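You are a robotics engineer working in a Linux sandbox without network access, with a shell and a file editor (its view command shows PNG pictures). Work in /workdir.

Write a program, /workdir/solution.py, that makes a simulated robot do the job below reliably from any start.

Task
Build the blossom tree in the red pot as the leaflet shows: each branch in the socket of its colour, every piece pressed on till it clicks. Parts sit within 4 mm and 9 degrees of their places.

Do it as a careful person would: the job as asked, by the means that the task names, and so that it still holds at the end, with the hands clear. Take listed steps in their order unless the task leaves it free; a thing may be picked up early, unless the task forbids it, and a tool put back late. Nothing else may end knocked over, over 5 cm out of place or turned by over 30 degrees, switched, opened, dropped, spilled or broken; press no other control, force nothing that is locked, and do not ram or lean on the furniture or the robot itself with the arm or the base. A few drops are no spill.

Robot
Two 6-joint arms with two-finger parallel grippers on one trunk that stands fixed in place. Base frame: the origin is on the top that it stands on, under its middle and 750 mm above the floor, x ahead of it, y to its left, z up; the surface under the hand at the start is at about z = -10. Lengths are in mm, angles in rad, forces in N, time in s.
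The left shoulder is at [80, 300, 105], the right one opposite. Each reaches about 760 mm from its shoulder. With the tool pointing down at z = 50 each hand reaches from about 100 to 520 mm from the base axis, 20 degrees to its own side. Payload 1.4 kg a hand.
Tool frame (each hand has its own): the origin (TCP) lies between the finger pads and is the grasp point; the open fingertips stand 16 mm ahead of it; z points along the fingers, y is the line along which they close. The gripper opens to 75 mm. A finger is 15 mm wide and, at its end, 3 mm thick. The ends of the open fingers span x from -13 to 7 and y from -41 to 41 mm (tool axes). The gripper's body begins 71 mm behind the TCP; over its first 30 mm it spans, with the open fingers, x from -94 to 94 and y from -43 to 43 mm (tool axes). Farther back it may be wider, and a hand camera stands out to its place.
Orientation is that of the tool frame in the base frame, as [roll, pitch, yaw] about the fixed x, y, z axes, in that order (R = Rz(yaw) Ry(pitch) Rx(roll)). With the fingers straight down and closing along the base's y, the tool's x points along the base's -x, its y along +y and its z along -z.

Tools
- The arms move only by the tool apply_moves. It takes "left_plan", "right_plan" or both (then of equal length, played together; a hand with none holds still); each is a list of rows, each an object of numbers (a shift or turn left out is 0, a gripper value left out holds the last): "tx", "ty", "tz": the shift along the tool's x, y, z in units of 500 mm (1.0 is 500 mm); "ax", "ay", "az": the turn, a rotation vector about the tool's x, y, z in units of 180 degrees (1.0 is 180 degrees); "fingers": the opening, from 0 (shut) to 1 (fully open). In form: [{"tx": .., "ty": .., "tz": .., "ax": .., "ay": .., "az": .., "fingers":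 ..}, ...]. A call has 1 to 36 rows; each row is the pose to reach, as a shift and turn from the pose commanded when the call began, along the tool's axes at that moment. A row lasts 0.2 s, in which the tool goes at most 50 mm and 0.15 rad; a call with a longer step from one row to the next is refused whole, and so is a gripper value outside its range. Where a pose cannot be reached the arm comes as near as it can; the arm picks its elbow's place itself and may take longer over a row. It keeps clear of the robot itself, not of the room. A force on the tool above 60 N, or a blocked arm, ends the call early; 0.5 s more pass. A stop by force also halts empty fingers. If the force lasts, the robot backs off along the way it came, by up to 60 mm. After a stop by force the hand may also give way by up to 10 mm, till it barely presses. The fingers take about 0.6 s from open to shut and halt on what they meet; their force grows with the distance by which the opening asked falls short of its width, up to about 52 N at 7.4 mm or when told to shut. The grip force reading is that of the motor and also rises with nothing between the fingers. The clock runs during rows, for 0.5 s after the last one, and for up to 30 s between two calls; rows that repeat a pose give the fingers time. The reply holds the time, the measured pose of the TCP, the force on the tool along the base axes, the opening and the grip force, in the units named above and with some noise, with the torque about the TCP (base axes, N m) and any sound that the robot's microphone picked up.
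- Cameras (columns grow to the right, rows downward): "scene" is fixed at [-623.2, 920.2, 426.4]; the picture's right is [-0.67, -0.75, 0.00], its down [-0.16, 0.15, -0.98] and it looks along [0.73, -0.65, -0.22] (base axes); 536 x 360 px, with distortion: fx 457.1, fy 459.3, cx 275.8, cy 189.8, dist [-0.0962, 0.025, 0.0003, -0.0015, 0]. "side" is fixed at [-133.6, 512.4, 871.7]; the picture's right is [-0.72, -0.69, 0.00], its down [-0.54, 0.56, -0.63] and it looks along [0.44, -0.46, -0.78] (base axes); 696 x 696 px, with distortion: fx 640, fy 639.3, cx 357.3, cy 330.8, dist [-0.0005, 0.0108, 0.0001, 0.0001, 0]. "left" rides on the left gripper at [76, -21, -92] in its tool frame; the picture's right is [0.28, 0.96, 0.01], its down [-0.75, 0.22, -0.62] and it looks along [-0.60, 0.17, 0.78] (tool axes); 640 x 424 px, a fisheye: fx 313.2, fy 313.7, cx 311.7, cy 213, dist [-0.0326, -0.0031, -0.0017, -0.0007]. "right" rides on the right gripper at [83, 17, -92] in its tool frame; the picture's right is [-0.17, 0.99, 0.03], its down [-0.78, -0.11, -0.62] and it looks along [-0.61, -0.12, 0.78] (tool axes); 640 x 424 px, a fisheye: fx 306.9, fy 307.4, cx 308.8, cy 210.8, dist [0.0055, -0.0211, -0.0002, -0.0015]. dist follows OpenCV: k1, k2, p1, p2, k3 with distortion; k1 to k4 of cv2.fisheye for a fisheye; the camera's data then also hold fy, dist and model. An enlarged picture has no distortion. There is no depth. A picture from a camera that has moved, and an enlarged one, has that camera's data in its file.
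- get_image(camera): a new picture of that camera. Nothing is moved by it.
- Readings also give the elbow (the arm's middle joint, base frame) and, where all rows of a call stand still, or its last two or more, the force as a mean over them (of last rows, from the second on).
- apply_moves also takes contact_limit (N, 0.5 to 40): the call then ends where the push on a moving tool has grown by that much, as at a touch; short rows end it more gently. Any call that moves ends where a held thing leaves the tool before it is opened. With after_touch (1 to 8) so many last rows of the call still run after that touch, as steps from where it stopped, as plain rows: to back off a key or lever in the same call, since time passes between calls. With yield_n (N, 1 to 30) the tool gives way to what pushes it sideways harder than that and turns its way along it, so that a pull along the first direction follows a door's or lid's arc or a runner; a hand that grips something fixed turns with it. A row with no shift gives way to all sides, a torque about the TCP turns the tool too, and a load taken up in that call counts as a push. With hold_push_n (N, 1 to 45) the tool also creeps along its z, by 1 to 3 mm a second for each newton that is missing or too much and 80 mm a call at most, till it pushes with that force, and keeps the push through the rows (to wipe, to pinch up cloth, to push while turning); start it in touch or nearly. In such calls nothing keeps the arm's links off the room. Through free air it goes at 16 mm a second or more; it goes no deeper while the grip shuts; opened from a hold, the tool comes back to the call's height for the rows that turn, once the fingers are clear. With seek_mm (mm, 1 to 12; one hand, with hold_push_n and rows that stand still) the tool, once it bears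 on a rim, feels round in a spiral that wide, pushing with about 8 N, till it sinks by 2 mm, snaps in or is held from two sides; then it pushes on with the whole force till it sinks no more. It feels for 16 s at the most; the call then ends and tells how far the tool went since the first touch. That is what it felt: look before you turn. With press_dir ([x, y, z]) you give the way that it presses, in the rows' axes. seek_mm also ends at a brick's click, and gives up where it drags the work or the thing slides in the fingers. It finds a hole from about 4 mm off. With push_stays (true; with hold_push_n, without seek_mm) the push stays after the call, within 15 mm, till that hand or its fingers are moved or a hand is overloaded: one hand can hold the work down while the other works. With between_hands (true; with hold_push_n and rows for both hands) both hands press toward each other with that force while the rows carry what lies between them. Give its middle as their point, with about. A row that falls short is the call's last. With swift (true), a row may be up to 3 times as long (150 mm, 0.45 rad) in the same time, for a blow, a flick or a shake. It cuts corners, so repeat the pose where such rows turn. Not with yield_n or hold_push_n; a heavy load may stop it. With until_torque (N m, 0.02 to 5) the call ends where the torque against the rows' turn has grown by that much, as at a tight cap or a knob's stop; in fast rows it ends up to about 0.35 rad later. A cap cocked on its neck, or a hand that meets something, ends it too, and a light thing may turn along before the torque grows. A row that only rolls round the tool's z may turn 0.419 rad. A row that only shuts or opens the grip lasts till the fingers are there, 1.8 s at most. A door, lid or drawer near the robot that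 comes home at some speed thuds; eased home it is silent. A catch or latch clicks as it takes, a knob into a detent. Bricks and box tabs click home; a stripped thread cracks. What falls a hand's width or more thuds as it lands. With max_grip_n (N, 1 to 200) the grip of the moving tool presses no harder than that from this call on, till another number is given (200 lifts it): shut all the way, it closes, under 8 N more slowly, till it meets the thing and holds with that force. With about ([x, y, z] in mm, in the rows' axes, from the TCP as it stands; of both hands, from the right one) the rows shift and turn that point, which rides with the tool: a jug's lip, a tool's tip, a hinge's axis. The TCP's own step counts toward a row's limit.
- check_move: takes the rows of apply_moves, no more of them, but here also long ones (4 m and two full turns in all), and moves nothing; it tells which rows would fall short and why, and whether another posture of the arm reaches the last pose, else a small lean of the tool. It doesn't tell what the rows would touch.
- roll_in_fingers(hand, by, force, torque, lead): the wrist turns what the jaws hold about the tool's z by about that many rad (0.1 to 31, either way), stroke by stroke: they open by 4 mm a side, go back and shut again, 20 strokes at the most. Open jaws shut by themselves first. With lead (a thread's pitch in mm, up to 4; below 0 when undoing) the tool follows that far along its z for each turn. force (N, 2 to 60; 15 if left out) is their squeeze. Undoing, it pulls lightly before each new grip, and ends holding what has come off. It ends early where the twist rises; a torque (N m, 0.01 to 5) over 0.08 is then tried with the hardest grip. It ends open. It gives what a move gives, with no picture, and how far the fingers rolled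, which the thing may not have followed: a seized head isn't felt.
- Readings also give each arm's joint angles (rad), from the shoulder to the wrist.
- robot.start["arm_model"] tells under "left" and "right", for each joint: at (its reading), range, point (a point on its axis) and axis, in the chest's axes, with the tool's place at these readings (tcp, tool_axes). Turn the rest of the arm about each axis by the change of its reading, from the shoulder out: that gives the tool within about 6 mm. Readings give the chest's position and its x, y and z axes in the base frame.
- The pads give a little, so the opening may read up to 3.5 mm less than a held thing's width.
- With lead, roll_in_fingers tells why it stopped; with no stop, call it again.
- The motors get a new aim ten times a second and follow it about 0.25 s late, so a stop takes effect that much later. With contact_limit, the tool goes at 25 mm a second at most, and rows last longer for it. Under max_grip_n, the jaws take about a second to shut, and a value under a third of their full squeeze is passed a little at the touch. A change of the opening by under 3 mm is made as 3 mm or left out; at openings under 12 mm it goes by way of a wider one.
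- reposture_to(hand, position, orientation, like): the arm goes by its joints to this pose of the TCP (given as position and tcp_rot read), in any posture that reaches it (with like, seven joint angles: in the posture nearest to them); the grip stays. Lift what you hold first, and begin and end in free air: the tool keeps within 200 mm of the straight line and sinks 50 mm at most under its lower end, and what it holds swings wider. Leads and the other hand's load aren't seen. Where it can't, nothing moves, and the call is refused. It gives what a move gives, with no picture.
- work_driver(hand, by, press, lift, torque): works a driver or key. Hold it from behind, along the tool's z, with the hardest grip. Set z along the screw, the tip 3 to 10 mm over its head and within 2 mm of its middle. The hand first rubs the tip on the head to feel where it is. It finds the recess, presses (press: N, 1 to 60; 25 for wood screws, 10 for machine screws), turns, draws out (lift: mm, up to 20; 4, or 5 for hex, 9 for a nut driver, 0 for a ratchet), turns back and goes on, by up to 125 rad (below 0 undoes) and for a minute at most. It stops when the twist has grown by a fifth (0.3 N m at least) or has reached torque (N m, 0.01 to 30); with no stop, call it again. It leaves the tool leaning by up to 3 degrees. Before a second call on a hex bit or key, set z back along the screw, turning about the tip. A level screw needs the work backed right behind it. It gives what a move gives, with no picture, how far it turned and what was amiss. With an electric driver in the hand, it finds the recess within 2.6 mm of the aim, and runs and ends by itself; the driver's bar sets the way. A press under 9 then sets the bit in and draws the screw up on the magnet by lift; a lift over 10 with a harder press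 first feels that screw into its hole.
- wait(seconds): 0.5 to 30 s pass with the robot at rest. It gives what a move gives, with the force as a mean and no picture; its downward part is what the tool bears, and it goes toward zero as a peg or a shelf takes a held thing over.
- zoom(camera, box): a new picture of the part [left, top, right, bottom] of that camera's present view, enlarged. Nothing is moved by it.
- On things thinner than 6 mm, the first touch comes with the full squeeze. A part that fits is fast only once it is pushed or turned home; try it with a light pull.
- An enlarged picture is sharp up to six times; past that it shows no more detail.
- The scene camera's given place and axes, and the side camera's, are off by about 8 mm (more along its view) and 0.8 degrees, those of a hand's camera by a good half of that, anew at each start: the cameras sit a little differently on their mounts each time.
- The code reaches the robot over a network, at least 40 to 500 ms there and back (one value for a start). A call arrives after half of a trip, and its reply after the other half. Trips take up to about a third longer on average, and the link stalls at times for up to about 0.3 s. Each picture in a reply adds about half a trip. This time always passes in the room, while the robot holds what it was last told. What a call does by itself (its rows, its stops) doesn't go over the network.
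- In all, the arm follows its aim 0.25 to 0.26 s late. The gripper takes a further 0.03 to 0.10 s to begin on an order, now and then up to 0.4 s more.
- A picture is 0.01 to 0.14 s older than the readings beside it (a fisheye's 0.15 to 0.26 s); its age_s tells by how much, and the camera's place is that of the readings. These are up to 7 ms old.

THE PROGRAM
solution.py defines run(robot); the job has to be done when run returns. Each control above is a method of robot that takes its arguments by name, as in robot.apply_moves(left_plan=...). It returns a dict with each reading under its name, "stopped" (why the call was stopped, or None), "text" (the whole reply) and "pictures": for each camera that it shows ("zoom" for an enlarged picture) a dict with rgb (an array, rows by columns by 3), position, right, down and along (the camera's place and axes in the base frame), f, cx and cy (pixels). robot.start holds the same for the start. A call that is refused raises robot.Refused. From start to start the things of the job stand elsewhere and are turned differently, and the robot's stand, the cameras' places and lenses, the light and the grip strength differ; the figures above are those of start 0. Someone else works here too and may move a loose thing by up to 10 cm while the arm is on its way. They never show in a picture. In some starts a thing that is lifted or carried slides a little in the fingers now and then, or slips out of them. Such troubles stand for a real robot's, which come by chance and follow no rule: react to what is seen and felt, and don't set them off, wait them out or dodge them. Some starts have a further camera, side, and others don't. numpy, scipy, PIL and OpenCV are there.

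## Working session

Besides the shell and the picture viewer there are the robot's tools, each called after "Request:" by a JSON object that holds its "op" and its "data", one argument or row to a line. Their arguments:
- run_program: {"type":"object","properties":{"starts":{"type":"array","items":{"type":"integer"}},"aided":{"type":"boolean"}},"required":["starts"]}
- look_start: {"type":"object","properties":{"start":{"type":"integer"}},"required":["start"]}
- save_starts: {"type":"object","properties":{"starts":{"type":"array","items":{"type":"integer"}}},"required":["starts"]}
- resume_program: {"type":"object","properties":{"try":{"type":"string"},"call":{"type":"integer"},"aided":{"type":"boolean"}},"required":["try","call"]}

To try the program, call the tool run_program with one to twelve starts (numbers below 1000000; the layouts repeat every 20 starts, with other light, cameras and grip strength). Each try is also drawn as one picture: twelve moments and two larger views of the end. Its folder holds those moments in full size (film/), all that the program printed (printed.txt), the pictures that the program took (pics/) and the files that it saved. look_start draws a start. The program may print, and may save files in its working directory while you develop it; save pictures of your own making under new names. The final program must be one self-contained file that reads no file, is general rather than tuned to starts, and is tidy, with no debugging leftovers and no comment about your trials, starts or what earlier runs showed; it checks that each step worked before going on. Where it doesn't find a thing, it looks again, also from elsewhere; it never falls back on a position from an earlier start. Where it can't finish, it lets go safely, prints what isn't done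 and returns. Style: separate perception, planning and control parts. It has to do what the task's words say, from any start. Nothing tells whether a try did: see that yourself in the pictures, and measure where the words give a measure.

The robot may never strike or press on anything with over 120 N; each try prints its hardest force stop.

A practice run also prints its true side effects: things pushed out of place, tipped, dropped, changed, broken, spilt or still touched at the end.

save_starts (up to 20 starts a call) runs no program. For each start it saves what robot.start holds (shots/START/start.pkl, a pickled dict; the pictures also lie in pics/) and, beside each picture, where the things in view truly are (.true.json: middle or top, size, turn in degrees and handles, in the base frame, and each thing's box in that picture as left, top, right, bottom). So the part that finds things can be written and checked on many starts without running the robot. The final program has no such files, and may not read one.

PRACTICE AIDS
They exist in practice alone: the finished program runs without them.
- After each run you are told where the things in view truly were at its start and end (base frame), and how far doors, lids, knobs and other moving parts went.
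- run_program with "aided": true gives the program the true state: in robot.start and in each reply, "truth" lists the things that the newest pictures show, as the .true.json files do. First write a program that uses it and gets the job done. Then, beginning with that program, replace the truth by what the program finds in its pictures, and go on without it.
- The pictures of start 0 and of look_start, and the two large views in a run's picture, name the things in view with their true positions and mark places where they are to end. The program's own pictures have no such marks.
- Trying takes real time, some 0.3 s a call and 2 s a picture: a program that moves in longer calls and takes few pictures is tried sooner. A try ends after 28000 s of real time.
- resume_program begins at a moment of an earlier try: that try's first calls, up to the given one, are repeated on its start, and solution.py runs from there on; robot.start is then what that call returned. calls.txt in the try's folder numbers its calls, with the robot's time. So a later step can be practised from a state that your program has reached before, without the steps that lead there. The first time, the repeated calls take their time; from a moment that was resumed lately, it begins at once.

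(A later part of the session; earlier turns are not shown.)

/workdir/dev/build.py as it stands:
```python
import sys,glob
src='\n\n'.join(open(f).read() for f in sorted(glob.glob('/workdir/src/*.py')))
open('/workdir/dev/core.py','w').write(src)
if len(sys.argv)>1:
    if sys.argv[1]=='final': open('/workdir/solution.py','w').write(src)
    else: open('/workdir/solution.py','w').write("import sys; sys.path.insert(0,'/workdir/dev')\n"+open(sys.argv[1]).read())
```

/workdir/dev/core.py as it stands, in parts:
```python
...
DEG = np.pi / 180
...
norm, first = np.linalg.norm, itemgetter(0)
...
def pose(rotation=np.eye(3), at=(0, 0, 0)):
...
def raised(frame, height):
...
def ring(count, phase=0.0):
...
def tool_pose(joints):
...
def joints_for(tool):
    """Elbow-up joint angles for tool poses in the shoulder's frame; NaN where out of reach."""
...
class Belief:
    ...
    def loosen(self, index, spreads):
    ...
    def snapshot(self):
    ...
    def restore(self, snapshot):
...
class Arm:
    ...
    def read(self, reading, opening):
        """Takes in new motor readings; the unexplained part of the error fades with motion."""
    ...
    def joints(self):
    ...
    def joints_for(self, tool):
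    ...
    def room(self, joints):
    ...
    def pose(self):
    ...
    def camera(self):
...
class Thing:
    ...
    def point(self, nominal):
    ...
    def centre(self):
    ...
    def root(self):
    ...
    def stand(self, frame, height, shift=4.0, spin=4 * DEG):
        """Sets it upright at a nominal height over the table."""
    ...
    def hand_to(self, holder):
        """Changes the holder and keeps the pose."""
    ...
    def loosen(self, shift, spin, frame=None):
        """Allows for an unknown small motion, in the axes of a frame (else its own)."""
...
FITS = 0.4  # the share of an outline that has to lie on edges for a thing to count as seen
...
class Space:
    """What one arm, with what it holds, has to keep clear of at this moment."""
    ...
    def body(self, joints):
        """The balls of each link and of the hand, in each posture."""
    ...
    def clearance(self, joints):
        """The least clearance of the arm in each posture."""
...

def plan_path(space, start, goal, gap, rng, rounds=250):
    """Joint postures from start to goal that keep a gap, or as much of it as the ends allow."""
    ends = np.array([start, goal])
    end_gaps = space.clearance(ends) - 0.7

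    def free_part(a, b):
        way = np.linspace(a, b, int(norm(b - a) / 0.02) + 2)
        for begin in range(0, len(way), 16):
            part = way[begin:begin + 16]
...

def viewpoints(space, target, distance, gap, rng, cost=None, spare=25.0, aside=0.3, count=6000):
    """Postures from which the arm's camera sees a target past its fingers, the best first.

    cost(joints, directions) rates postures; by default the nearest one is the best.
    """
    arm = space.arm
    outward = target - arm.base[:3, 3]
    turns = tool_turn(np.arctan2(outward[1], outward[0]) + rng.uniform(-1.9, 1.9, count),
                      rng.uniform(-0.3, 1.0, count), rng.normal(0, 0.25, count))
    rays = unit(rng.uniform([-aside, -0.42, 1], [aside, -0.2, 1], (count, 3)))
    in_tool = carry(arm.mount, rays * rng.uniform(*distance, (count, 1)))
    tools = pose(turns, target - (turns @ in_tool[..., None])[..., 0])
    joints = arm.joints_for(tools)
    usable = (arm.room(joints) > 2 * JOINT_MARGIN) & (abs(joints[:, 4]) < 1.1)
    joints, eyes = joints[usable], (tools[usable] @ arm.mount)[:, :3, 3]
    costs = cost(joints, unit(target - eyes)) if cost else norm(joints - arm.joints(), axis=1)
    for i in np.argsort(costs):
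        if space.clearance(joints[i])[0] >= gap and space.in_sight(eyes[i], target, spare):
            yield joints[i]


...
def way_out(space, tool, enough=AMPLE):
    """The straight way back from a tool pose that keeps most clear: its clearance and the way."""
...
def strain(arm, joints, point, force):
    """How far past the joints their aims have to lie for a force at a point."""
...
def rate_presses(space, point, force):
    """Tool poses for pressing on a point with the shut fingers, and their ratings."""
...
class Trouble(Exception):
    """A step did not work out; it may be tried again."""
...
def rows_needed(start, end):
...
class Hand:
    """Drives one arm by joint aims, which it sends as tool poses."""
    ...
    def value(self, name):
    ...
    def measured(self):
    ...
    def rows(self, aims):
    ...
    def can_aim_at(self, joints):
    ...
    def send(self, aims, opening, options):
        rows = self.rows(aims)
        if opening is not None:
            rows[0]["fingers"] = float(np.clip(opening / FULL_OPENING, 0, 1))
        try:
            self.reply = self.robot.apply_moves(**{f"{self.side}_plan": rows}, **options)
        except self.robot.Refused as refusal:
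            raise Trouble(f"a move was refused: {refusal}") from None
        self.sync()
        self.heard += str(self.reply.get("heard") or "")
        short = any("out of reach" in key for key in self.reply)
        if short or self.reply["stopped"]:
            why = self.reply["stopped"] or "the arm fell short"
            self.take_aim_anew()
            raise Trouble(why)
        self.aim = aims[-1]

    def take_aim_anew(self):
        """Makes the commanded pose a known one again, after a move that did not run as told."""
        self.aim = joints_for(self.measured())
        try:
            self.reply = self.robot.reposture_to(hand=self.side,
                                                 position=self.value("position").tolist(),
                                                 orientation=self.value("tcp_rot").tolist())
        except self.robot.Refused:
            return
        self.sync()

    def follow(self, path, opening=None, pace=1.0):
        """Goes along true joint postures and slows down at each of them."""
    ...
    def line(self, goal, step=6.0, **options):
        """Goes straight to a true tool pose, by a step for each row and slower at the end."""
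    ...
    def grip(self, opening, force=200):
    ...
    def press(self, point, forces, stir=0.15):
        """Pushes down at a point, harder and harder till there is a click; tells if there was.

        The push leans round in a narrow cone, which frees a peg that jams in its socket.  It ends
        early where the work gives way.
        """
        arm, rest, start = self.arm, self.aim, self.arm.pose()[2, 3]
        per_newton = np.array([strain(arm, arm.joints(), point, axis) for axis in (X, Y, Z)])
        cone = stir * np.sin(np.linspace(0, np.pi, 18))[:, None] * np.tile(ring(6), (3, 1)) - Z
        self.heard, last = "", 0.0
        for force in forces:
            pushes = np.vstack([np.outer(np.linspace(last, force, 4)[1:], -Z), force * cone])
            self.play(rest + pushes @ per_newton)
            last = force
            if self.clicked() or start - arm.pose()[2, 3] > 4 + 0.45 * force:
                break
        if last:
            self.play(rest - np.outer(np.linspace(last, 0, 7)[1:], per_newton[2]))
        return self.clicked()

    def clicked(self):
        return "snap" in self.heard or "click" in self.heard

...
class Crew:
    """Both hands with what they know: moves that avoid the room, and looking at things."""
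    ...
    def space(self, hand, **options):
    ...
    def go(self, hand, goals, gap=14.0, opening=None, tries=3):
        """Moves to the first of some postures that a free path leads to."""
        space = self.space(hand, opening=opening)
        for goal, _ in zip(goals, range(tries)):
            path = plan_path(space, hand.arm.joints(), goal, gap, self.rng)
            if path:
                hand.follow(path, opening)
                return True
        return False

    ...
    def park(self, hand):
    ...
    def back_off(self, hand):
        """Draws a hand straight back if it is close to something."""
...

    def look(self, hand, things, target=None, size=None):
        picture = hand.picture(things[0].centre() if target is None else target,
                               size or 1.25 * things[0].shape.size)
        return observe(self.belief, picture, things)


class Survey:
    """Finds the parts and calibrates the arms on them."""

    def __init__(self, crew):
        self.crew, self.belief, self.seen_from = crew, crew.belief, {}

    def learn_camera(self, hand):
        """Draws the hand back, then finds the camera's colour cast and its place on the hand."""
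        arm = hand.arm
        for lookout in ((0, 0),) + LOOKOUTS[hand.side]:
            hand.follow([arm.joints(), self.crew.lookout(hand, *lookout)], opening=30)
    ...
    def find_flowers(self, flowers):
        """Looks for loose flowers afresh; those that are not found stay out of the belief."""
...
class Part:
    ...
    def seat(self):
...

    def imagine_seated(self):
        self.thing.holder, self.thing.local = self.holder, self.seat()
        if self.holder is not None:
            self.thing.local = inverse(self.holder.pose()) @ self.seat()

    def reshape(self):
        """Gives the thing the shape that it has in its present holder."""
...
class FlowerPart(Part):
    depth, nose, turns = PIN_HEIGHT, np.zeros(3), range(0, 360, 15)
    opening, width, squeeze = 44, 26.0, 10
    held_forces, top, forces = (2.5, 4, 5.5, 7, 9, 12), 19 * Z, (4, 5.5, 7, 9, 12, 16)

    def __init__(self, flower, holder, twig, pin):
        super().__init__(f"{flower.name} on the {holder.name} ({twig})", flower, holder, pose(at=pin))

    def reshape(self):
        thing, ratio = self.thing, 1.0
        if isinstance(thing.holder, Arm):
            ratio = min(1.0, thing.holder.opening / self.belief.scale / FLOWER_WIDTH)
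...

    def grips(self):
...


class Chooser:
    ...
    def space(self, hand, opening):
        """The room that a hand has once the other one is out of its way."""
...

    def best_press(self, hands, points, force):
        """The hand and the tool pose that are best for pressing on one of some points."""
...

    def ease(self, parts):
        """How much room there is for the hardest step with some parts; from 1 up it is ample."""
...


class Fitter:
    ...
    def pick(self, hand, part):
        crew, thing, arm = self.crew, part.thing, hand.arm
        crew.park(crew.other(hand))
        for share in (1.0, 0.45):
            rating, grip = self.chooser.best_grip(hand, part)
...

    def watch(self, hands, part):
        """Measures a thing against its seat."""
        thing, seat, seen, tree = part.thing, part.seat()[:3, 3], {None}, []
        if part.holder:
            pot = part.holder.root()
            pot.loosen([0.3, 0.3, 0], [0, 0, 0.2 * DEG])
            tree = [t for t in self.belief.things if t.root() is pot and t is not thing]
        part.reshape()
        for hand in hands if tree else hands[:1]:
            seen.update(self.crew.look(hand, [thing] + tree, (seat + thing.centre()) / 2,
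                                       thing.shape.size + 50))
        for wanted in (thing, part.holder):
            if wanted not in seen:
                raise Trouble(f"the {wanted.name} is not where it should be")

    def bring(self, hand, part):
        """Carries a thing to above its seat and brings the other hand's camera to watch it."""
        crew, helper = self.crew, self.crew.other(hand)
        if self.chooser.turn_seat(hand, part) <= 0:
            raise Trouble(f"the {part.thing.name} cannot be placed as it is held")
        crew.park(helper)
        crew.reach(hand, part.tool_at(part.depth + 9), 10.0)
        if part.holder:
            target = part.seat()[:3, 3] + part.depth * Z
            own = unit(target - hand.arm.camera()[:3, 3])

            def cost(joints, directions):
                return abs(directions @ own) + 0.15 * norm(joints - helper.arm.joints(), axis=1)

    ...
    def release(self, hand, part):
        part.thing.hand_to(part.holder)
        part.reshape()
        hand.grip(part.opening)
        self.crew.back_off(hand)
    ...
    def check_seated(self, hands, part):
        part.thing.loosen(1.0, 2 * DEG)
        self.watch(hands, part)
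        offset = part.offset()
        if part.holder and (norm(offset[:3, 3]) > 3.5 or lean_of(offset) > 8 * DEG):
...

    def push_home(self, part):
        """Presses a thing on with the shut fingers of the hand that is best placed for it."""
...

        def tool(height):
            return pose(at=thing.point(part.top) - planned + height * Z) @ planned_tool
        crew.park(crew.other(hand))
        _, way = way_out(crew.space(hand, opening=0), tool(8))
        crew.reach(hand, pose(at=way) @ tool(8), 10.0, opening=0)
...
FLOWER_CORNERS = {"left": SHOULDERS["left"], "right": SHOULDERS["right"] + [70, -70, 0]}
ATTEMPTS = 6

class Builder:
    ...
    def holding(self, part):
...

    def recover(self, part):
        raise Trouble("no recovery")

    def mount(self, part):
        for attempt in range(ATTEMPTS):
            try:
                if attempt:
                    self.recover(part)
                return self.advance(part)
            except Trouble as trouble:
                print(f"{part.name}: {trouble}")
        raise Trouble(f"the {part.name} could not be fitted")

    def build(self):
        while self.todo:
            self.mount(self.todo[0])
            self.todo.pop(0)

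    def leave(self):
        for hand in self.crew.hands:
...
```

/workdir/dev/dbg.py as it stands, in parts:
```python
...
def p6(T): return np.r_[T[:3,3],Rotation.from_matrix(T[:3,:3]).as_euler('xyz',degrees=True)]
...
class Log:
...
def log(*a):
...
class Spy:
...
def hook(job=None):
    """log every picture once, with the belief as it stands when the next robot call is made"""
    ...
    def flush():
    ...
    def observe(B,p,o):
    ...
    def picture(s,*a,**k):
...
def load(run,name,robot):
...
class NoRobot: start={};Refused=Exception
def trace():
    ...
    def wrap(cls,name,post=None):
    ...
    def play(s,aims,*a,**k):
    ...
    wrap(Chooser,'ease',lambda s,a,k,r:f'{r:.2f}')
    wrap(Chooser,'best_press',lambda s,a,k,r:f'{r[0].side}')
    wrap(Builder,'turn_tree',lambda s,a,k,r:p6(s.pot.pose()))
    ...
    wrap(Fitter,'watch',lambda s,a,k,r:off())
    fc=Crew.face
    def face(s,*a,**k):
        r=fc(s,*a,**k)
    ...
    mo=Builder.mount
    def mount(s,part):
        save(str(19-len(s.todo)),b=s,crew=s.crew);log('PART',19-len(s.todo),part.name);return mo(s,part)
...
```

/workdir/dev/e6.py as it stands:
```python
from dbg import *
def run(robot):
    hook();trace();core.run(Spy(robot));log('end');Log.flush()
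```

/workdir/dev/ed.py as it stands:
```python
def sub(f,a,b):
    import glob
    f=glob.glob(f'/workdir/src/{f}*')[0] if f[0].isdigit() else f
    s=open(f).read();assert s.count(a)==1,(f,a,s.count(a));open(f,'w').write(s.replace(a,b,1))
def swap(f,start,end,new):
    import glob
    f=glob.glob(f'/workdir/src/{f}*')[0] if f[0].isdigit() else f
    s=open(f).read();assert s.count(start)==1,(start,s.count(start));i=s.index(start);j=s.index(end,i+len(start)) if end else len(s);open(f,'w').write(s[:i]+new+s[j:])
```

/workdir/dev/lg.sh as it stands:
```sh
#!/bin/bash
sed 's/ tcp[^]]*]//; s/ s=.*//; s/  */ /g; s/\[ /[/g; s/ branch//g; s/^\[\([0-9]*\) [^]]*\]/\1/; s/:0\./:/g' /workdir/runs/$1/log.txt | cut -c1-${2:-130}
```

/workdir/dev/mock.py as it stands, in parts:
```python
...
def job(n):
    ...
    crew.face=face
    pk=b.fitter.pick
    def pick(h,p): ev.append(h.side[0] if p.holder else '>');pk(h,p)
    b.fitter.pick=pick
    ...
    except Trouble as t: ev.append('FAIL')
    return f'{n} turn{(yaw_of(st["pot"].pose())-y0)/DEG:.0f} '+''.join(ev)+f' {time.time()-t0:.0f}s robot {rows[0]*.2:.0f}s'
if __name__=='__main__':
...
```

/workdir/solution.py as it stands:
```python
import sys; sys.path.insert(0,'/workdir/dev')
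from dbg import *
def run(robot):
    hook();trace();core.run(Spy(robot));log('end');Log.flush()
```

View /workdir/view/a.png

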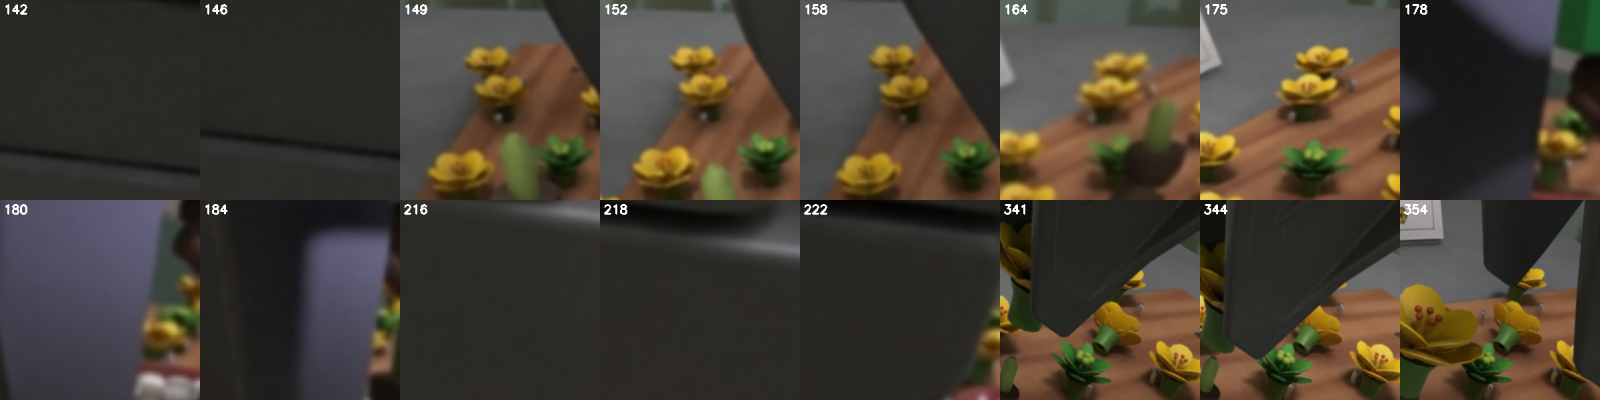

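```bash
cd /workdir/dev; cat > q.py <<'E'
from dbg import *
last=None
for n in (188,226,254,257,261,264,281,303,306,310,313,327,331,333,337,340):
    p=pickle.load(open(f'/workdir/runs/037_start0/pic_{n:04d}.pkl','rb'));B=p.arm.belief;sp=Space(B,p.arm);q=p.arm.joints()
    s=''
    if last is not None:
        w=np.linspace(last,q,40);b=np.concatenate(sp.body(w)[1:],1);d=(norm(b[...,:3]-[415,-240,12],axis=2)-b[...,3]-15).min(1);s=f'{d.min():.0f} at {d.argmin()} clear {sp.clearance(w).min():.0f}'
    print(n,p.arm.side,'cam',p.arm.camera()[:3,3].round(),'tool',p6(p.arm.pose()).round(),s);last=q
E
python3 q.py
```

```text
188 right cam [375. -68. 179.] tool [ 367.   66.  201. -170.   55.  -72.] 
226 right cam [ 337. -121.  125.] tool [ 272.   -4.  150. -153.   52.  -34.] 137 at 39 clear -47
254 right cam [ 269. -162.  113.] tool [ 285. -287.   63. -180.   25.  105.] 100 at 36 clear 25
257 right cam [ 227. -176.   90.] tool [ 283. -289.   41. -180.   25.  124.] 100 at 39 clear 9
261 right cam [ 227. -179.   87.] tool [ 283. -293.   38. -179.   25.  124.] 109 at 0 clear 25
264 right cam [172. -46. 196.] tool [ 225.   68.  146.  179.   25. -108.] 83 at 7 clear 9
281 right cam [164. -54. 219.] tool [ 219.   59.  167.  180.   24. -109.] 297 at 0 clear 7
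303 right cam [ 169. -214.  115.] tool [ 294. -231.   64. -180.   24.  180.] 99 at 36 clear 18
306 right cam [ 195. -153.   92.] tool [ 298. -226.   42.  180.   25.  152.] 86 at 39 clear 9
310 right cam [ 197. -156.   88.] tool [ 301. -228.   39. -180.   25.  153.] 85 at 39 clear 21
313 right cam [227. -61. 211.] tool [ 279.   54.  161. -180.   25. -107.] 83 at 2 clear 12
327 right cam [214. -97. 204.] tool [ 263.   19.  153.  180.   24. -106.] 278 at 39 clear 9
331 right cam [ 246. -327.  112.] tool [ 371. -342.   62. -180.   25. -179.] 45 at 32 clear 20
333 right cam [ 249. -334.   92.] tool [ 375. -344.   41.  180.   25. -177.] 71 at 39 clear 9
337 right cam [ 251. -334.   89.] tool [ 377. -342.   39.  180.   25. -177.] 77 at 39 clear 26
340 right cam [ 186. -104.  203.] tool [ 238.   10.  153.  179.   25. -107.] 21 at 9 clear 10
```

```bash
cd /workdir/dev; ./lg.sh 037_start0 130 | sed -n '/^283 /,/^293/p'; echo; ./lg.sh 037_start1 110 | sed -n '/PART 5/,$p' | grep "push\|REPLY\|PART\|release\|TROUB\|feel" | sed 's/ local.*//'; ./lg.sh 037_start1 130 | tail -14 | head -8
```

```text
283 best_press left
286 line e[-0.4 -1. -0.2] l F[0 0 0] op0.0 g40 off[0.3 -0.2 1.2 -0.1 0.6 -1.2]
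287 see 287 left sprig:92 pot:67 red:71 
287 watch off[0.3 -0.2 1.2 -0.1 0.6 -1.2]
288 line e[-0.1 -1.1 1.8] l F[0 -1 3] op0.0 g40 off[0.3 -0.2 1.2 -0.1 0.6 -1.2]
289 line e[0.4 -0.9 1.7] l F[0 -1 4] op0.0 g40 off[0.3 -0.2 1.2 -0.1 0.6 -1.2]
290 line e[0.4 -0.8 1.6] l F[1 -2 5] op0.0 g40 off[0.3 -0.2 1.2 -0.1 0.6 -1.2]
291 line e[0.5 -0.8 1.5] l F[1 -1 4] op0.0 g41 off[0.3 -0.2 1.2 -0.1 0.6 -1.2]
292 line e[0.5 -0.7 4.7] l F[1 0 8] op0.0 g40 off[0.3 -0.2 1.2 -0.1 0.6 -1.2]
293 push [-0. 0. 11.] 0.0 off[0.3 -0.2 1.2 -0.1 0.6 -1.2]

252 PART 5 sprig on the red (right)
272 feel_down r F[2 1 1] op28.2 g12 off[-0.4 0.5 3.4 -0.1 0.2 -0. ]
274 push [0. -1. 3.] 28.4 off[-0.6 0.8 0.9 0. 0. 0.1]
275 push [1. 1. 5.] 28.4 off[-0.7 0.6 0.9 -0.1 -0. 0.2]
276 push [0. -0. 5.] 28.4 off[-0.6 0.2 0.6 -0.1 0. -0.1]
277 push [-1. 1. 7.] 28.4 off[-0.8 0.1 0.4 -0.2 0.1 -0. ]
278 push [1. 0. 9.] 28.4 off[-0.7 -0.2 -0. -0.3 0.2 -0. ]
279 push [0. -2. 10.] 28.4 off[-1.3 0.1 -0.2 -0.1 0.4 -0.1]
280 push [2. 4. 3.] 28.4 off[-0. 0.9 1.5 0.3 -0.1 0. ]
284 release DONE off[0.1 0.3 1.3 -0.5 -0.2 0.3] clicked=False
295 push [1. 0. 9.] 0.0 off[0.1 0.3 1.3 -0.5 -0.2 0.3]
296 push [-0. 1. 10.] 0.0 off[0.1 0.3 1.3 -0.5 -0.2 0.3]
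297 push [1. -2. 13.] 0.0 off[0.1 0.3 1.3 -0.5 -0.2 0.3]
298 REPLY {'heard': 'snap'}
298 push [-1. -1. 12.] 0.0 off[0.1 0.3 1.3 -0.5 -0.2 0.3]
299 push [-1. 0. 5.] 0.0 off[0.1 0.3 1.3 -0.5 -0.2 0.3]
302 push_home DONE off[-0.1 0.9 1.1 -0.5 -0.3 0.5] clicked=True
302 PART 6 blossom on the red (left)
320 feel_down r F[-1 -1 0] op28.4 g13 off[0.9 0.8 2.8 0.1 0.1 0. ]
322 push [-1. -1. 3.] 28.4 off[1.4 0.2 1. -0.1 -0. 0.5]
323 push [0. 1. 6.] 28.4 off[0.8 0.4 0.8 -0.1 -0.1 0.3]
324 push [2. 3. 8.] 28.4 off[0.6 0.5 0.7 0. -0.1 0.1]
325 push [-0. -2. 8.] 28.4 off[0.2 0.7 0.5 0. -0. 0. ]
326 push [-0. -1. 9.] 28.4 off[-0.1 0.9 0.3 0.1 0.1 0.1]
327 push [3. 1. 15.] 28.4 off[-0.3 0.3 -0. 0.2 0. 0.1]
328 push [1. 3. 4.] 28.4 off[0.8 -1.1 1.4 -0.3 -0.3 0.1]
332 release DONE off[0. -0.5 1.4 0.1 0.5 1.4] clicked=False
345 push [-1. -0. 7.] 0.0 off[0. -0.5 1.4 0.1 0.5 1.5]
346 push [-0. 1. 8.] 0.0 off[0. -0.5 1.4 0.1 0.5 1.5]
347 push [0. -0. 11.] 0.0 off[0. -0.5 1.4 0.1 0.5 1.5]
348 push [0. 0. 12.] 0.0 off[0. -0.5 1.4 0.1 0.5 1.5]
349 REPLY {'heard': 'snap'}
349 push [-2. 1. 14.] 0.0 off[0. -0.5 1.4 0.1 0.5 1.5]
350 push [-1. 3. 1.] 0.0 off[0. -0.5 1.4 0.1 0.5 1.5]
353 push_home DONE off[0.5 -0.3 0.5 -0.2 0.4 1.2] clicked=True
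353 PART 7 blossom on the red (tip)
372 feel_down r F[0 -2 1] op28.4 g13 off[-0.2 -0. 3.1 -0.2 -0.2 -0.2]
374 push [-0. -0. 4.] 28.4 off[-1.2 -0.2 0.4 -0.1 0.4 -0. ]
375 push [1. 2. 7.] 28.4 off[-1.4 -0.1 0.6 -0.1 0.5 -0.1]
376 push [-2. -1. 6.] 28.4 off[-1.4 -0.1 0.4 -0.1 0.5 -0.1]
377 push [0. -1. 8.] 28.4 off[-1. -0.3 0.1 -0.1 0.6 0. ]
378 push [-1. -1. 8.] 28.4 off[-1.2 -0.2 -0.1 -0.2 0.6 0.1]
379 REPLY {'heard': 'snap'}
379 push [1. 0. 11.] 28.4 off[-0.3 2.2 -2.2 0.5 0.4 0.2]
380 push [-1. -0. -0.] 28.4 off[1.1 -0.4 -0.5 -0.2 -0.1 0.1]
384 release DONE off[0. -0.2 0.1 -0.2 0.5 -0.6] clicked=True
384 PART 8 sprig on the blue (right)
403 feel_down r F[-2 -3 -1] op28.6 g13 off[-0.4 0.1 2.4 -0. -0.2 -0. ]
405 push [-1. -2. 2.] 28.6 off[-0.1 0.8 0.5 0.1 -0.2 0.2]
406 push [-1. -2. 2.] 28.6 off[0.2 0.2 0.1 -0.1 -0.1 0.1]
407 push [0. 0. 6.] 28.6 off[-0.1 0.4 -0.4 -0.1 0.1 0.1]
408 push [-1. -2. 5.] 28.6 off[-0.1 0.3 -0.7 -0.1 -0. 0.1]
409 push [-1. -2. 9.] 28.6 off[-0.1 -0. -0.9 -0.2 0.2 0. ]
410 push [0. 0. 12.] 28.6 off[-0.4 0.5 -1.9 -0. 0.2 0.1]
411 push [-4. -6. -4.] 28.6 off[1.1 1.7 1.1 0.5 -0. -0.1]
415 release DONE off[0.3 -0.1 1.2 -0.1 -0. -1. ] clicked=False
426 push [-1. 0. 9.] 0.0 off[0.2 -0.1 1.2 -0.1 0. -1. ]
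427 push [-2. 2. 9.] 0.0 off[0.2 -0.1 1.2 -0.1 0. -1. ]
428 push [-0. -1. 11.] 0.0 off[0.2 -0.1 1.2 -0.1 0. -1. ]
429 push [-1. 1. 12.] 0.0 off[0.2 -0.1 1.2 -0.1 0. -1. ]
430 REPLY {'heard': 'snap'}
430 push [-2. 0. 15.] 0.0 off[0.2 -0.1 1.2 -0.1 0. -1. ]
431 push [-1. 0. 6.] 0.0 off[0.2 -0.1 1.2 -0.1 0. -1. ]
434 TROUBLE in watch the blue is not where it should be
434 TROUBLE in push_home the blue is not where it should be
434 TROUBLE in advance the blue is not where it should be
434 TROUBLE in recover no recovery
434 TROUBLE in recover no recovery
434 TROUBLE in recover no recovery
434 TROUBLE in recover no recovery
434 TROUBLE in recover no recovery
430 push [-2. 0. 15.] 0.0 off[0.2 -0.1 1.2 -0.1 0. -1. ]
431 push [-1. 0. 6.] 0.0 off[0.2 -0.1 1.2 -0.1 0. -1. ]
432 line e[1.3 0.2 -3.6] l F[0 1 -2] op0.0 g39 off[0.2 -0.1 1.2 -0.1 0. -1. ]
433 line e[-0.4 1.2 -4.5] l F[-1 0 -2] op0.0 g39 off[0.2 -0.1 1.2 -0.1 0. -1. ]
434 see 434 left sprig:95 pot:55 trunk:91 green:47 
434 TROUBLE in watch the blue is not where it should be
434 TROUBLE in push_home the blue is not where it should be
434 TROUBLE in advance the blue is not where it should be
```

```bash
cd /workdir/dev; ./lg.sh 037_start2 400 | tail -4; ./lg.sh 037_start3 130 | sed -n '/bring/,$p' | head -32
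```

```text
24 see 24 left pot:87 
26 see 26 left pot:97 
27 REPLY {'left hand out of reach, approached as far as the arm can': "row 15 (row 15: the arm can't take that pose from this posture; short by 5.0 mm and 0.035 rad)"}
29 line e[-0.4 2.1 1. ] l F[-1 -2 -2] op74.9 g0 
83 bring DONE off[1.3 1.7 28.9 0.1 0. 0.5] clicked=False local[39.2 -2.4 92.4 -156.5 -1.6 89.6]
84 see 84 left trunk:89 pot:96 
85 see 85 right trunk:93 pot:93 
85 watch off[-0.7 1.7 29.6 -0.2 1.2 0.9]
86 line e[0.4 -0.5 1.8] l F[2 0 1] op14.0 g52 off[0.8 -1. 24.9 -0.3 -0.2 0.1]
87 see 87 left trunk:91 pot:96 
88 see 88 right trunk:91 pot:93 
88 watch off[0.3 -1. 25.1 -0.2 -0. 0. ]
89 line e[-0.1 -0.3 1.3] l F[1 -1 1] op14.0 g52 off[0.4 -0.5 23.4 -0.1 -0.3 -0.2]
90 feel_down l F[0 0 -1] op14.0 g52 off[0.9 -0.1 13. 0.1 -0.1 0. ]
91 line e[-0.1 0.1 1.1] l F[1 -1 1] op14.0 g52 off[0.3 -0.2 1.6 -0.2 -0.2 0. ]
92 push [-0. -0. 10.] 14.0 off[-0.2 1.3 0.4 0. -0.1 0. ]
93 push [-2. 0. 17.] 14.0 off[-1.4 2.4 -0.5 0.3 0.3 0. ]
94 push [-1. -0. 21.] 14.0 off[-4. 5.7 -6.3 1. 1. 0.1]
95 REPLY {'heard': 'snap'}
95 push [3. -0. 28.] 14.0 off[-4. 15.9 -11.7 3.4 1.3 0.1]
96 push [-4. 2. -7.] 14.0 off[0.1 9. -5.3 1.6 0.1 -0. ]
96 insert DONE off[0.1 9. -5.3 1.6 0.1 -0. ] clicked=True local[39. -4.3 92.3 -156.7 -2.7 88.8]
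96 ease 1.53
96 turn_tree [289.02 125.7 37.56 -0.01 0.18 -1.49]
97 grip l F[0 0 -1] op30.9 g0 off[0.1 9. -5.3 1.6 0.1 -0. ]
98 line e[0.1 -0.2 -1.5] l F[-2 0 -2] op30.9 g0 off[0.1 9. -5.3 1.6 0.1 -0. ]
99 see 99 left trunk:75 pot:43 
100 see 100 right trunk:57 pot:43 
100 watch off[0.6 7.2 -1.4 0.7 -0.2 1. ]
100 TROUBLE in release the trunk does not sit right
100 TROUBLE in advance the trunk does not sit right
100 TROUBLE in recover no recovery
100 TROUBLE in recover no recovery
100 TROUBLE in recover no recovery
100 TROUBLE in recover no recovery
100 TROUBLE in recover no recovery
```

```bash
cd /workdir/runs; for s in 0 1 2 3; do tail -1 037_start$s/log.txt | cut -c1-30; done; grep -v line 037_start0/log.txt | sed -n '/PART 7/,/PART 8/p' | cut -c1-50 | tr '\n' '|'; du -sh 037_start0; df -h /workdir | tail -1
```

```text
[415 936s 863] end
[435 954s 919] end
[29 42s 31] line e[-0.4  2.1  
[102 232s 195] end
[328 781s 710] PART 7 blossom on the red branch (t|[328 781s 710] best_flower right 0.75 [ 383. -344.|[331 790s 716] locate 331 right loc blossom:0.96|[333 793s 718] see 333 right blossom:0.98  s=1.002|[335 797s 721] grip r F[ 3 -1  2] op25.1 g6 |[337 798s 723] see 337 right blossom:0.86  s=1.002|[337 798s 723] pick DONE  clicked=False local[   7|[337 798s 723] turn_seat right 0.81|[339 810s 731] bring DONE off[-0.5 -2.1 18.9 -0.  |[340 810s 732] see 340 right blossom:0.88 pot:0.70|[341 810s 734] see 341 left blossom:0.89 red branc|[341 810s 734] watch off[-0.9 -2.  18.1 -0.2 -0.2 |[343 812s 736] see 343 right blossom:0.91 pot:0.71|[344 812s 737] see 344 left blossom:0.90 red branc|[344 812s 737] watch off[ 1.1  0.8 13.6  0.3 -0.2 |[347 823s 746] feel_down r F[ 0 -1  0] op28.2 g12 |[349 829s 752] REPLY {'heard': 'snap'}|[349 829s 752]  push [0. 1. 2.] 28.2 off[ 0.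  -0.6|[350 831s 754]  push [-1. -2. -1.] 28.2 off[ 0.7 -|[350 831s 754] insert DONE off[ 0.7 -0.1 -0.1 -0.2|[351 832s 755] grip r F[ 1 -1  1] op44.2 g0 off[ 0|[353 834s 757] see 353 right blossom:0.89 pot:0.71|[354 834s 758] see 354 left blossom:0.92 red branc|[354 834s 758] watch off[ 0.3 -0.3 -0.1 -0.4 -0.9 |[354 834s 758] release DONE off[ 0.3 -0.3 -0.1 -0.|[354 834s 758] CHECKPOINT 8 354|[354 834s 758] PART 8 sprig on the blue branch (ri|162M	037_start0
/dev/vda        252G  3.8G   78G   5% /
```

```bash
cd /workdir/dev; cat > q.py <<'E'
from ed import *
import glob
for f in glob.glob('/workdir/src/*.py'):
    s=open(f).read();open(f,'w').write(s.replace('imagine_seated','take_as_seated'))
swap('40','def plan_path','def viewpoints','''def plan_path(space, start, goal, gap, rng, rounds):
    """Joint postures from start to goal that keep a gap, or as much of it as the ends allow."""
    arm, ends = space.arm, np.array([start, goal])
    end_gaps = space.clearance(ends) - 0.7

    def free_part(a, b):
        way = np.linspace(a, b, int(norm(b - a) / 0.02) + 2)
        for begin in range(0, len(way), 16):
            part = way[begin:begin + 16]
            need = np.minimum(gap, (end_gaps + 2.5 * gap * cdist(part, ends)).min(1))
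            blocked = space.clearance(part) < need
            if blocked.any():
                return way[max(0, begin + blocked.argmax() - 3)], False
        return b, True

    def grow(tree, towards):
        branch = min(tree, key=lambda path: norm(path[-1] - towards))
        reached, whole = free_part(branch[-1], towards)
        tree.append(branch + [reached])
        return whole

    trees, joined = ([[start]], [[goal]]), False
    if free_part(start, goal)[1]:
        return [start, goal]
    for tree, above in zip(trees, arm.joints_for(raised(arm.base @ tool_pose(ends), 2 * gap))):
        if arm.room(above) > 0:
            grow(tree, above)
    for attempt in range(rounds):
        one, other = trees[attempt % 2], trees[1 - attempt % 2]
        joined = grow(other, one[-1][-1])
        if joined:
            break
        sampled = start + rng.uniform(-0.1, 1.1) * (goal - start) + rng.normal(0, 0.25, 6)
        grow(other, sampled - rng.uniform(0, 0.5) * np.array([0, 0.5, 1, 0, 0, 0]))
    if not joined:
        return None
    rest, path = trees[0][-1][1:] + trees[1][-1][::-1], [start]
    while rest:
        skip = next((i for i in range(len(rest) - 1, 0, -1) if free_part(path[-1], rest[i])[1]), 0)
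        path, rest = path + [rest[skip]], rest[skip + 1:]
    return path


''')
sub('60','''            path = plan_path(space, hand.arm.joints(), goal, gap, self.rng)
            if path:
                hand.follow(path, opening)
                return True
''','''            for wanted, rounds in ((max(gap, 30), 40), (max(gap, 20), 60), (gap, 250)):
                path = plan_path(space, hand.arm.joints(), goal, wanted, self.rng, rounds)
                if path:
                    hand.follow(path, opening)
                    return True
''')
swap('60','''
    def look(self, hand''','''

class Survey''','')
swap('50','''        short = any(''','    def take_aim_anew','''        self.aim, stopped = aims[-1], self.reply["stopped"]
        if stopped or any("out of reach" in key for key in self.reply):
            self.take_aim_anew()
            if stopped or rows_needed(self.measured(), tool_pose(aims[-1])) > 0.6:
                raise Trouble(stopped or "the arm fell short")

''')
swap('50','''        arm, rest, start = self.arm''','    def clicked','''        arm, rest = self.arm, self.aim
        per_newton = np.array([strain(arm, arm.joints(), point, axis) for axis in (X, Y, Z)])
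        cone = stir * np.sin(np.linspace(0, np.pi, 12))[:, None] * np.tile(ring(6), (2, 1)) - Z
        self.heard, last = "", 0.0
        for force in forces:
            pushes = np.vstack([np.outer(np.linspace(last, force, 4)[1:], -Z), force * cone])
            lowest, last = arm.pose()[2, 3] - 3 - 0.3 * (force - last), force
            self.play(rest + pushes @ per_newton)
            if self.clicked() or arm.pose()[2, 3] < lowest:
                break
        if last:
            self.play(rest - np.outer(np.linspace(last, 0, 7)[1:], per_newton[2]))
        return self.clicked()

''')
sub('70','(2.5, 4, 5.5, 7, 9, 12), 19 * Z, (4, 5.5, 7, 9, 12, 16)','(4, 7, 9.5, 12, 14.5, 17, 20), 23 * Z, (7, 10, 13, 16, 19, 23)')
swap('70','    def best_press','    def ease','''    def presses(self, point, force):
        """For each hand its tool poses for pressing on a point; the best come first."""
        options = []
        for hand in self.crew.hands:
            tools, ratings = rate_presses(self.space(hand, 0), point, force)
            order = np.argsort(-ratings)[:min(12, np.count_nonzero(ratings))]
            near = norm(hand.arm.pose()[:3, 3] - point) < 90
            options.append(((1 + near) * ratings.max(), hand, tools[order]))
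        return [option[1:] for option in sorted(options, key=lambda option: -option[0])]

''')
swap('70','    def watch','    def bring','''    def watch(self, hands, part):
        """Measures a thing against its seat, allowing for either to have been shifted."""
        belief, thing = self.belief, part.thing
        pot = part.holder and part.holder.root()
        tree = [t for t in belief.things if t.root() is pot and t is not thing]
        part.reshape()
        view = (part.seat()[:3, 3] + thing.centre()) / 2, thing.shape.size + 50
        pictures = [hand.picture(*view) for hand in (hands if tree else hands[:1])]
        before, results = belief.snapshot(), []
        for shift, slide in ((0.3, 0.0), (6.0, 0.0), (6.0, 4.0)):
            belief.restore(before)
            thing.loosen(slide, 2 * slide * DEG, hands[0].arm.pose())
            if tree:
                pot.loosen([shift, shift, 0], [0, 0, 0.7 * shift * DEG])
            shares = [observe(belief, picture, [thing] + tree) for picture in pictures]
            own, *others = (max(seen.get(t, 0) for seen in shares) for t in [thing] + tree)
            worst = min(own, np.mean(sorted(others)[-2:] or [1]))
            total = sum(sum(seen.values()) for seen in shares)
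            results.append((total - 0.1 * len(results), worst, belief.snapshot()))
            if worst > 0.7:
                break
        _, worst, state = max(results, key=first)
        belief.restore(state)
        if worst < FITS:
            raise Trouble(f"the {thing.name} or its seat is not where it should be")

''')
sub('70','''        part.thing.hand_to(part.holder)
''','''        part.thing.hand_to(part.holder)
        part.take_as_seated()
''')
sub('70','''        part.thing.loosen(1.0, 2 * DEG)
''','''        part.thing.loosen(1.0, 2 * DEG)
        part.thing.root().loosen([1.5, 1.5, 0], [0, 0, DEG])
''')
swap('70','    def push_home','''        def tool(height)''','''    def choose_press(self, point, force):
        """Clears the way for the hand that is to press on a point; gives it and its tool pose."""
        for hand, tools in self.chooser.presses(point, force):
            for tool, joints in zip(tools, hand.arm.joints_for(tools)):
                self.crew.park(self.crew.other(hand))
                if hand.can_aim_at(joints + strain(hand.arm, joints, point, -force * Z)):
                    return hand, tool
        raise Trouble("there is no room to press")

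    def push_home(self, part):
        """Presses a thing on with the shut fingers of the hand that is best placed for it."""
        crew, thing, planned = self.crew, part.thing, part.thing.point(part.top)
        hand, planned_tool = self.choose_press(planned, part.forces[-1])

''')
sub('70','''        crew.park(crew.other(hand))
        _, way = way_out(crew.space(hand, opening=0), tool(8))''','''        _, way = way_out(crew.space(hand, opening=0), tool(8))''')
swap('80','    def recover','    def mount','''    def recover(self, part):
        """Gets the hands into free air and finds out afresh how things stand."""
        crew, thing, carrier = self.crew, part.thing, self.holding(part)
        if carrier and part.clicked:
            return
        if carrier:
            if carrier.arm.opening < 3:
                raise Trouble("LOST")
            carrier.line(raised(carrier.arm.pose(), part.depth))
        for hand in crew.hands:
            if hand is not carrier:
                if hand.value("gripper_force") > 2 and hand.arm.opening > 1:
                    hand.grip(part.opening)
                crew.back_off(hand)
        if thing.holder is None and thing in self.flowers:
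            crew.park(crew.left)
            self.survey.find_flowers([f for f in self.flowers if f.holder is None])

''')
sub('80','ATTEMPTS = 6','ATTEMPTS = 3')
sub('dbg.py',"""    wrap(Chooser,'best_press',""","""    wrap(Fitter,'choose_press',""")
sub('dbg.py',"""    fc=Crew.face
""","""    pp=core.plan_path
    def plan_path(sp,a,b,gap,*r):
        t=time.time();p=pp(sp,a,b,gap,*r)
        if not p or gap<30: log('path',sp.arm.side,gap,p and len(p),'%.1fs'%(time.time()-t),*((sp.clearance([a,b]),a,b) if not p and gap<20 else ()))
        return p
    core.plan_path=plan_path
    ta=Hand.take_aim_anew
    def anew(s): log('ANEW aim',s.aim,'at',s.arm.reading);ta(s)
    Hand.take_aim_anew=anew
    fc=Crew.face
""")
sub('mock.py',"""    pk=b.fitter.pick
""","""    pp=core.plan_path;from collections import Counter;cnt=Counter()
    def plan_path(sp,a,b,gap,*r):
        p=pp(sp,a,b,gap,*r)
        if p: cnt[gap,len(p)>2]+=1
        return p
    core.plan_path=plan_path
    pk=b.fitter.pick
""")
sub('mock.py',"robot {rows[0]*.2:.0f}s'","robot {rows[0]*.2:.0f}s {sorted(cnt.items())}'")
E
python3 q.py; python3 build.py e6.py; python3 mock.py 20 22 24 21
```

```text
20 turn0 lllllrrrrrlrrrl>l>lr!(2,50,0,45)r!(0,14,0,1) 95s robot 1036s [((12.0, True), 2), ((14.0, True), 2), ((20, True), 7), ((30, False), 23), ((30, True), 71)]
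22 turn-12 lllllrrrlr!(0,0,0,0)lrrrlllrr!(0,4,0,0) 100s robot 977s [((10.0, True), 1), ((12.0, True), 1), ((14.0, True), 2), ((20, True), 9), ((30, False), 15), ((30, True), 65)]
24 turn0 lllllrrrrrr!(0,0,0,0)rrrrrrr!(0,37,0,50)r!(0,31,0,9) 84s robot 950s [((12.0, True), 1), ((14.0, True), 2), ((20, True), 5), ((30, False), 16), ((30, True), 70)]
21 turn0 lllllrrrrrrrrrrr>lrr 65s robot 997s [((12.0, True), 2), ((20, False), 1), ((20, True), 7), ((30, False), 21), ((30, True), 68)]
```

```bash
cd /workdir/dev; cat > e6.py <<'E'
from dbg import *
def run(robot):
    hook();trace();core.print=lambda *a:log('PRINT',*a)
    try: core.run(Spy(robot))
    except Exception: log('CRASH',__import__('traceback').format_exc())
    log('end');Log.flush()
E
cat > sm.sh <<'E'
#!/bin/bash
# summary of a run's logs
for d in /workdir/runs/$1_start*; do echo "== $(basename $d) $(grep -c PART $d/log.txt) parts $(tail -1 $d/log.txt | cut -c1-30)"; grep "PRINT\|CRASH\|ANEW\|Error" $d/log.txt | grep -v "Not done\|Stopped" | sed 's/PRINT//; s/ branch//g; s/^\[\([0-9]*\) [^]]*\]/\1/' | cut -c1-${2:-140} | head -${3:-6}; done
E
chmod +x sm.sh; python3 build.py e6.py
```

```text
(no output)
```

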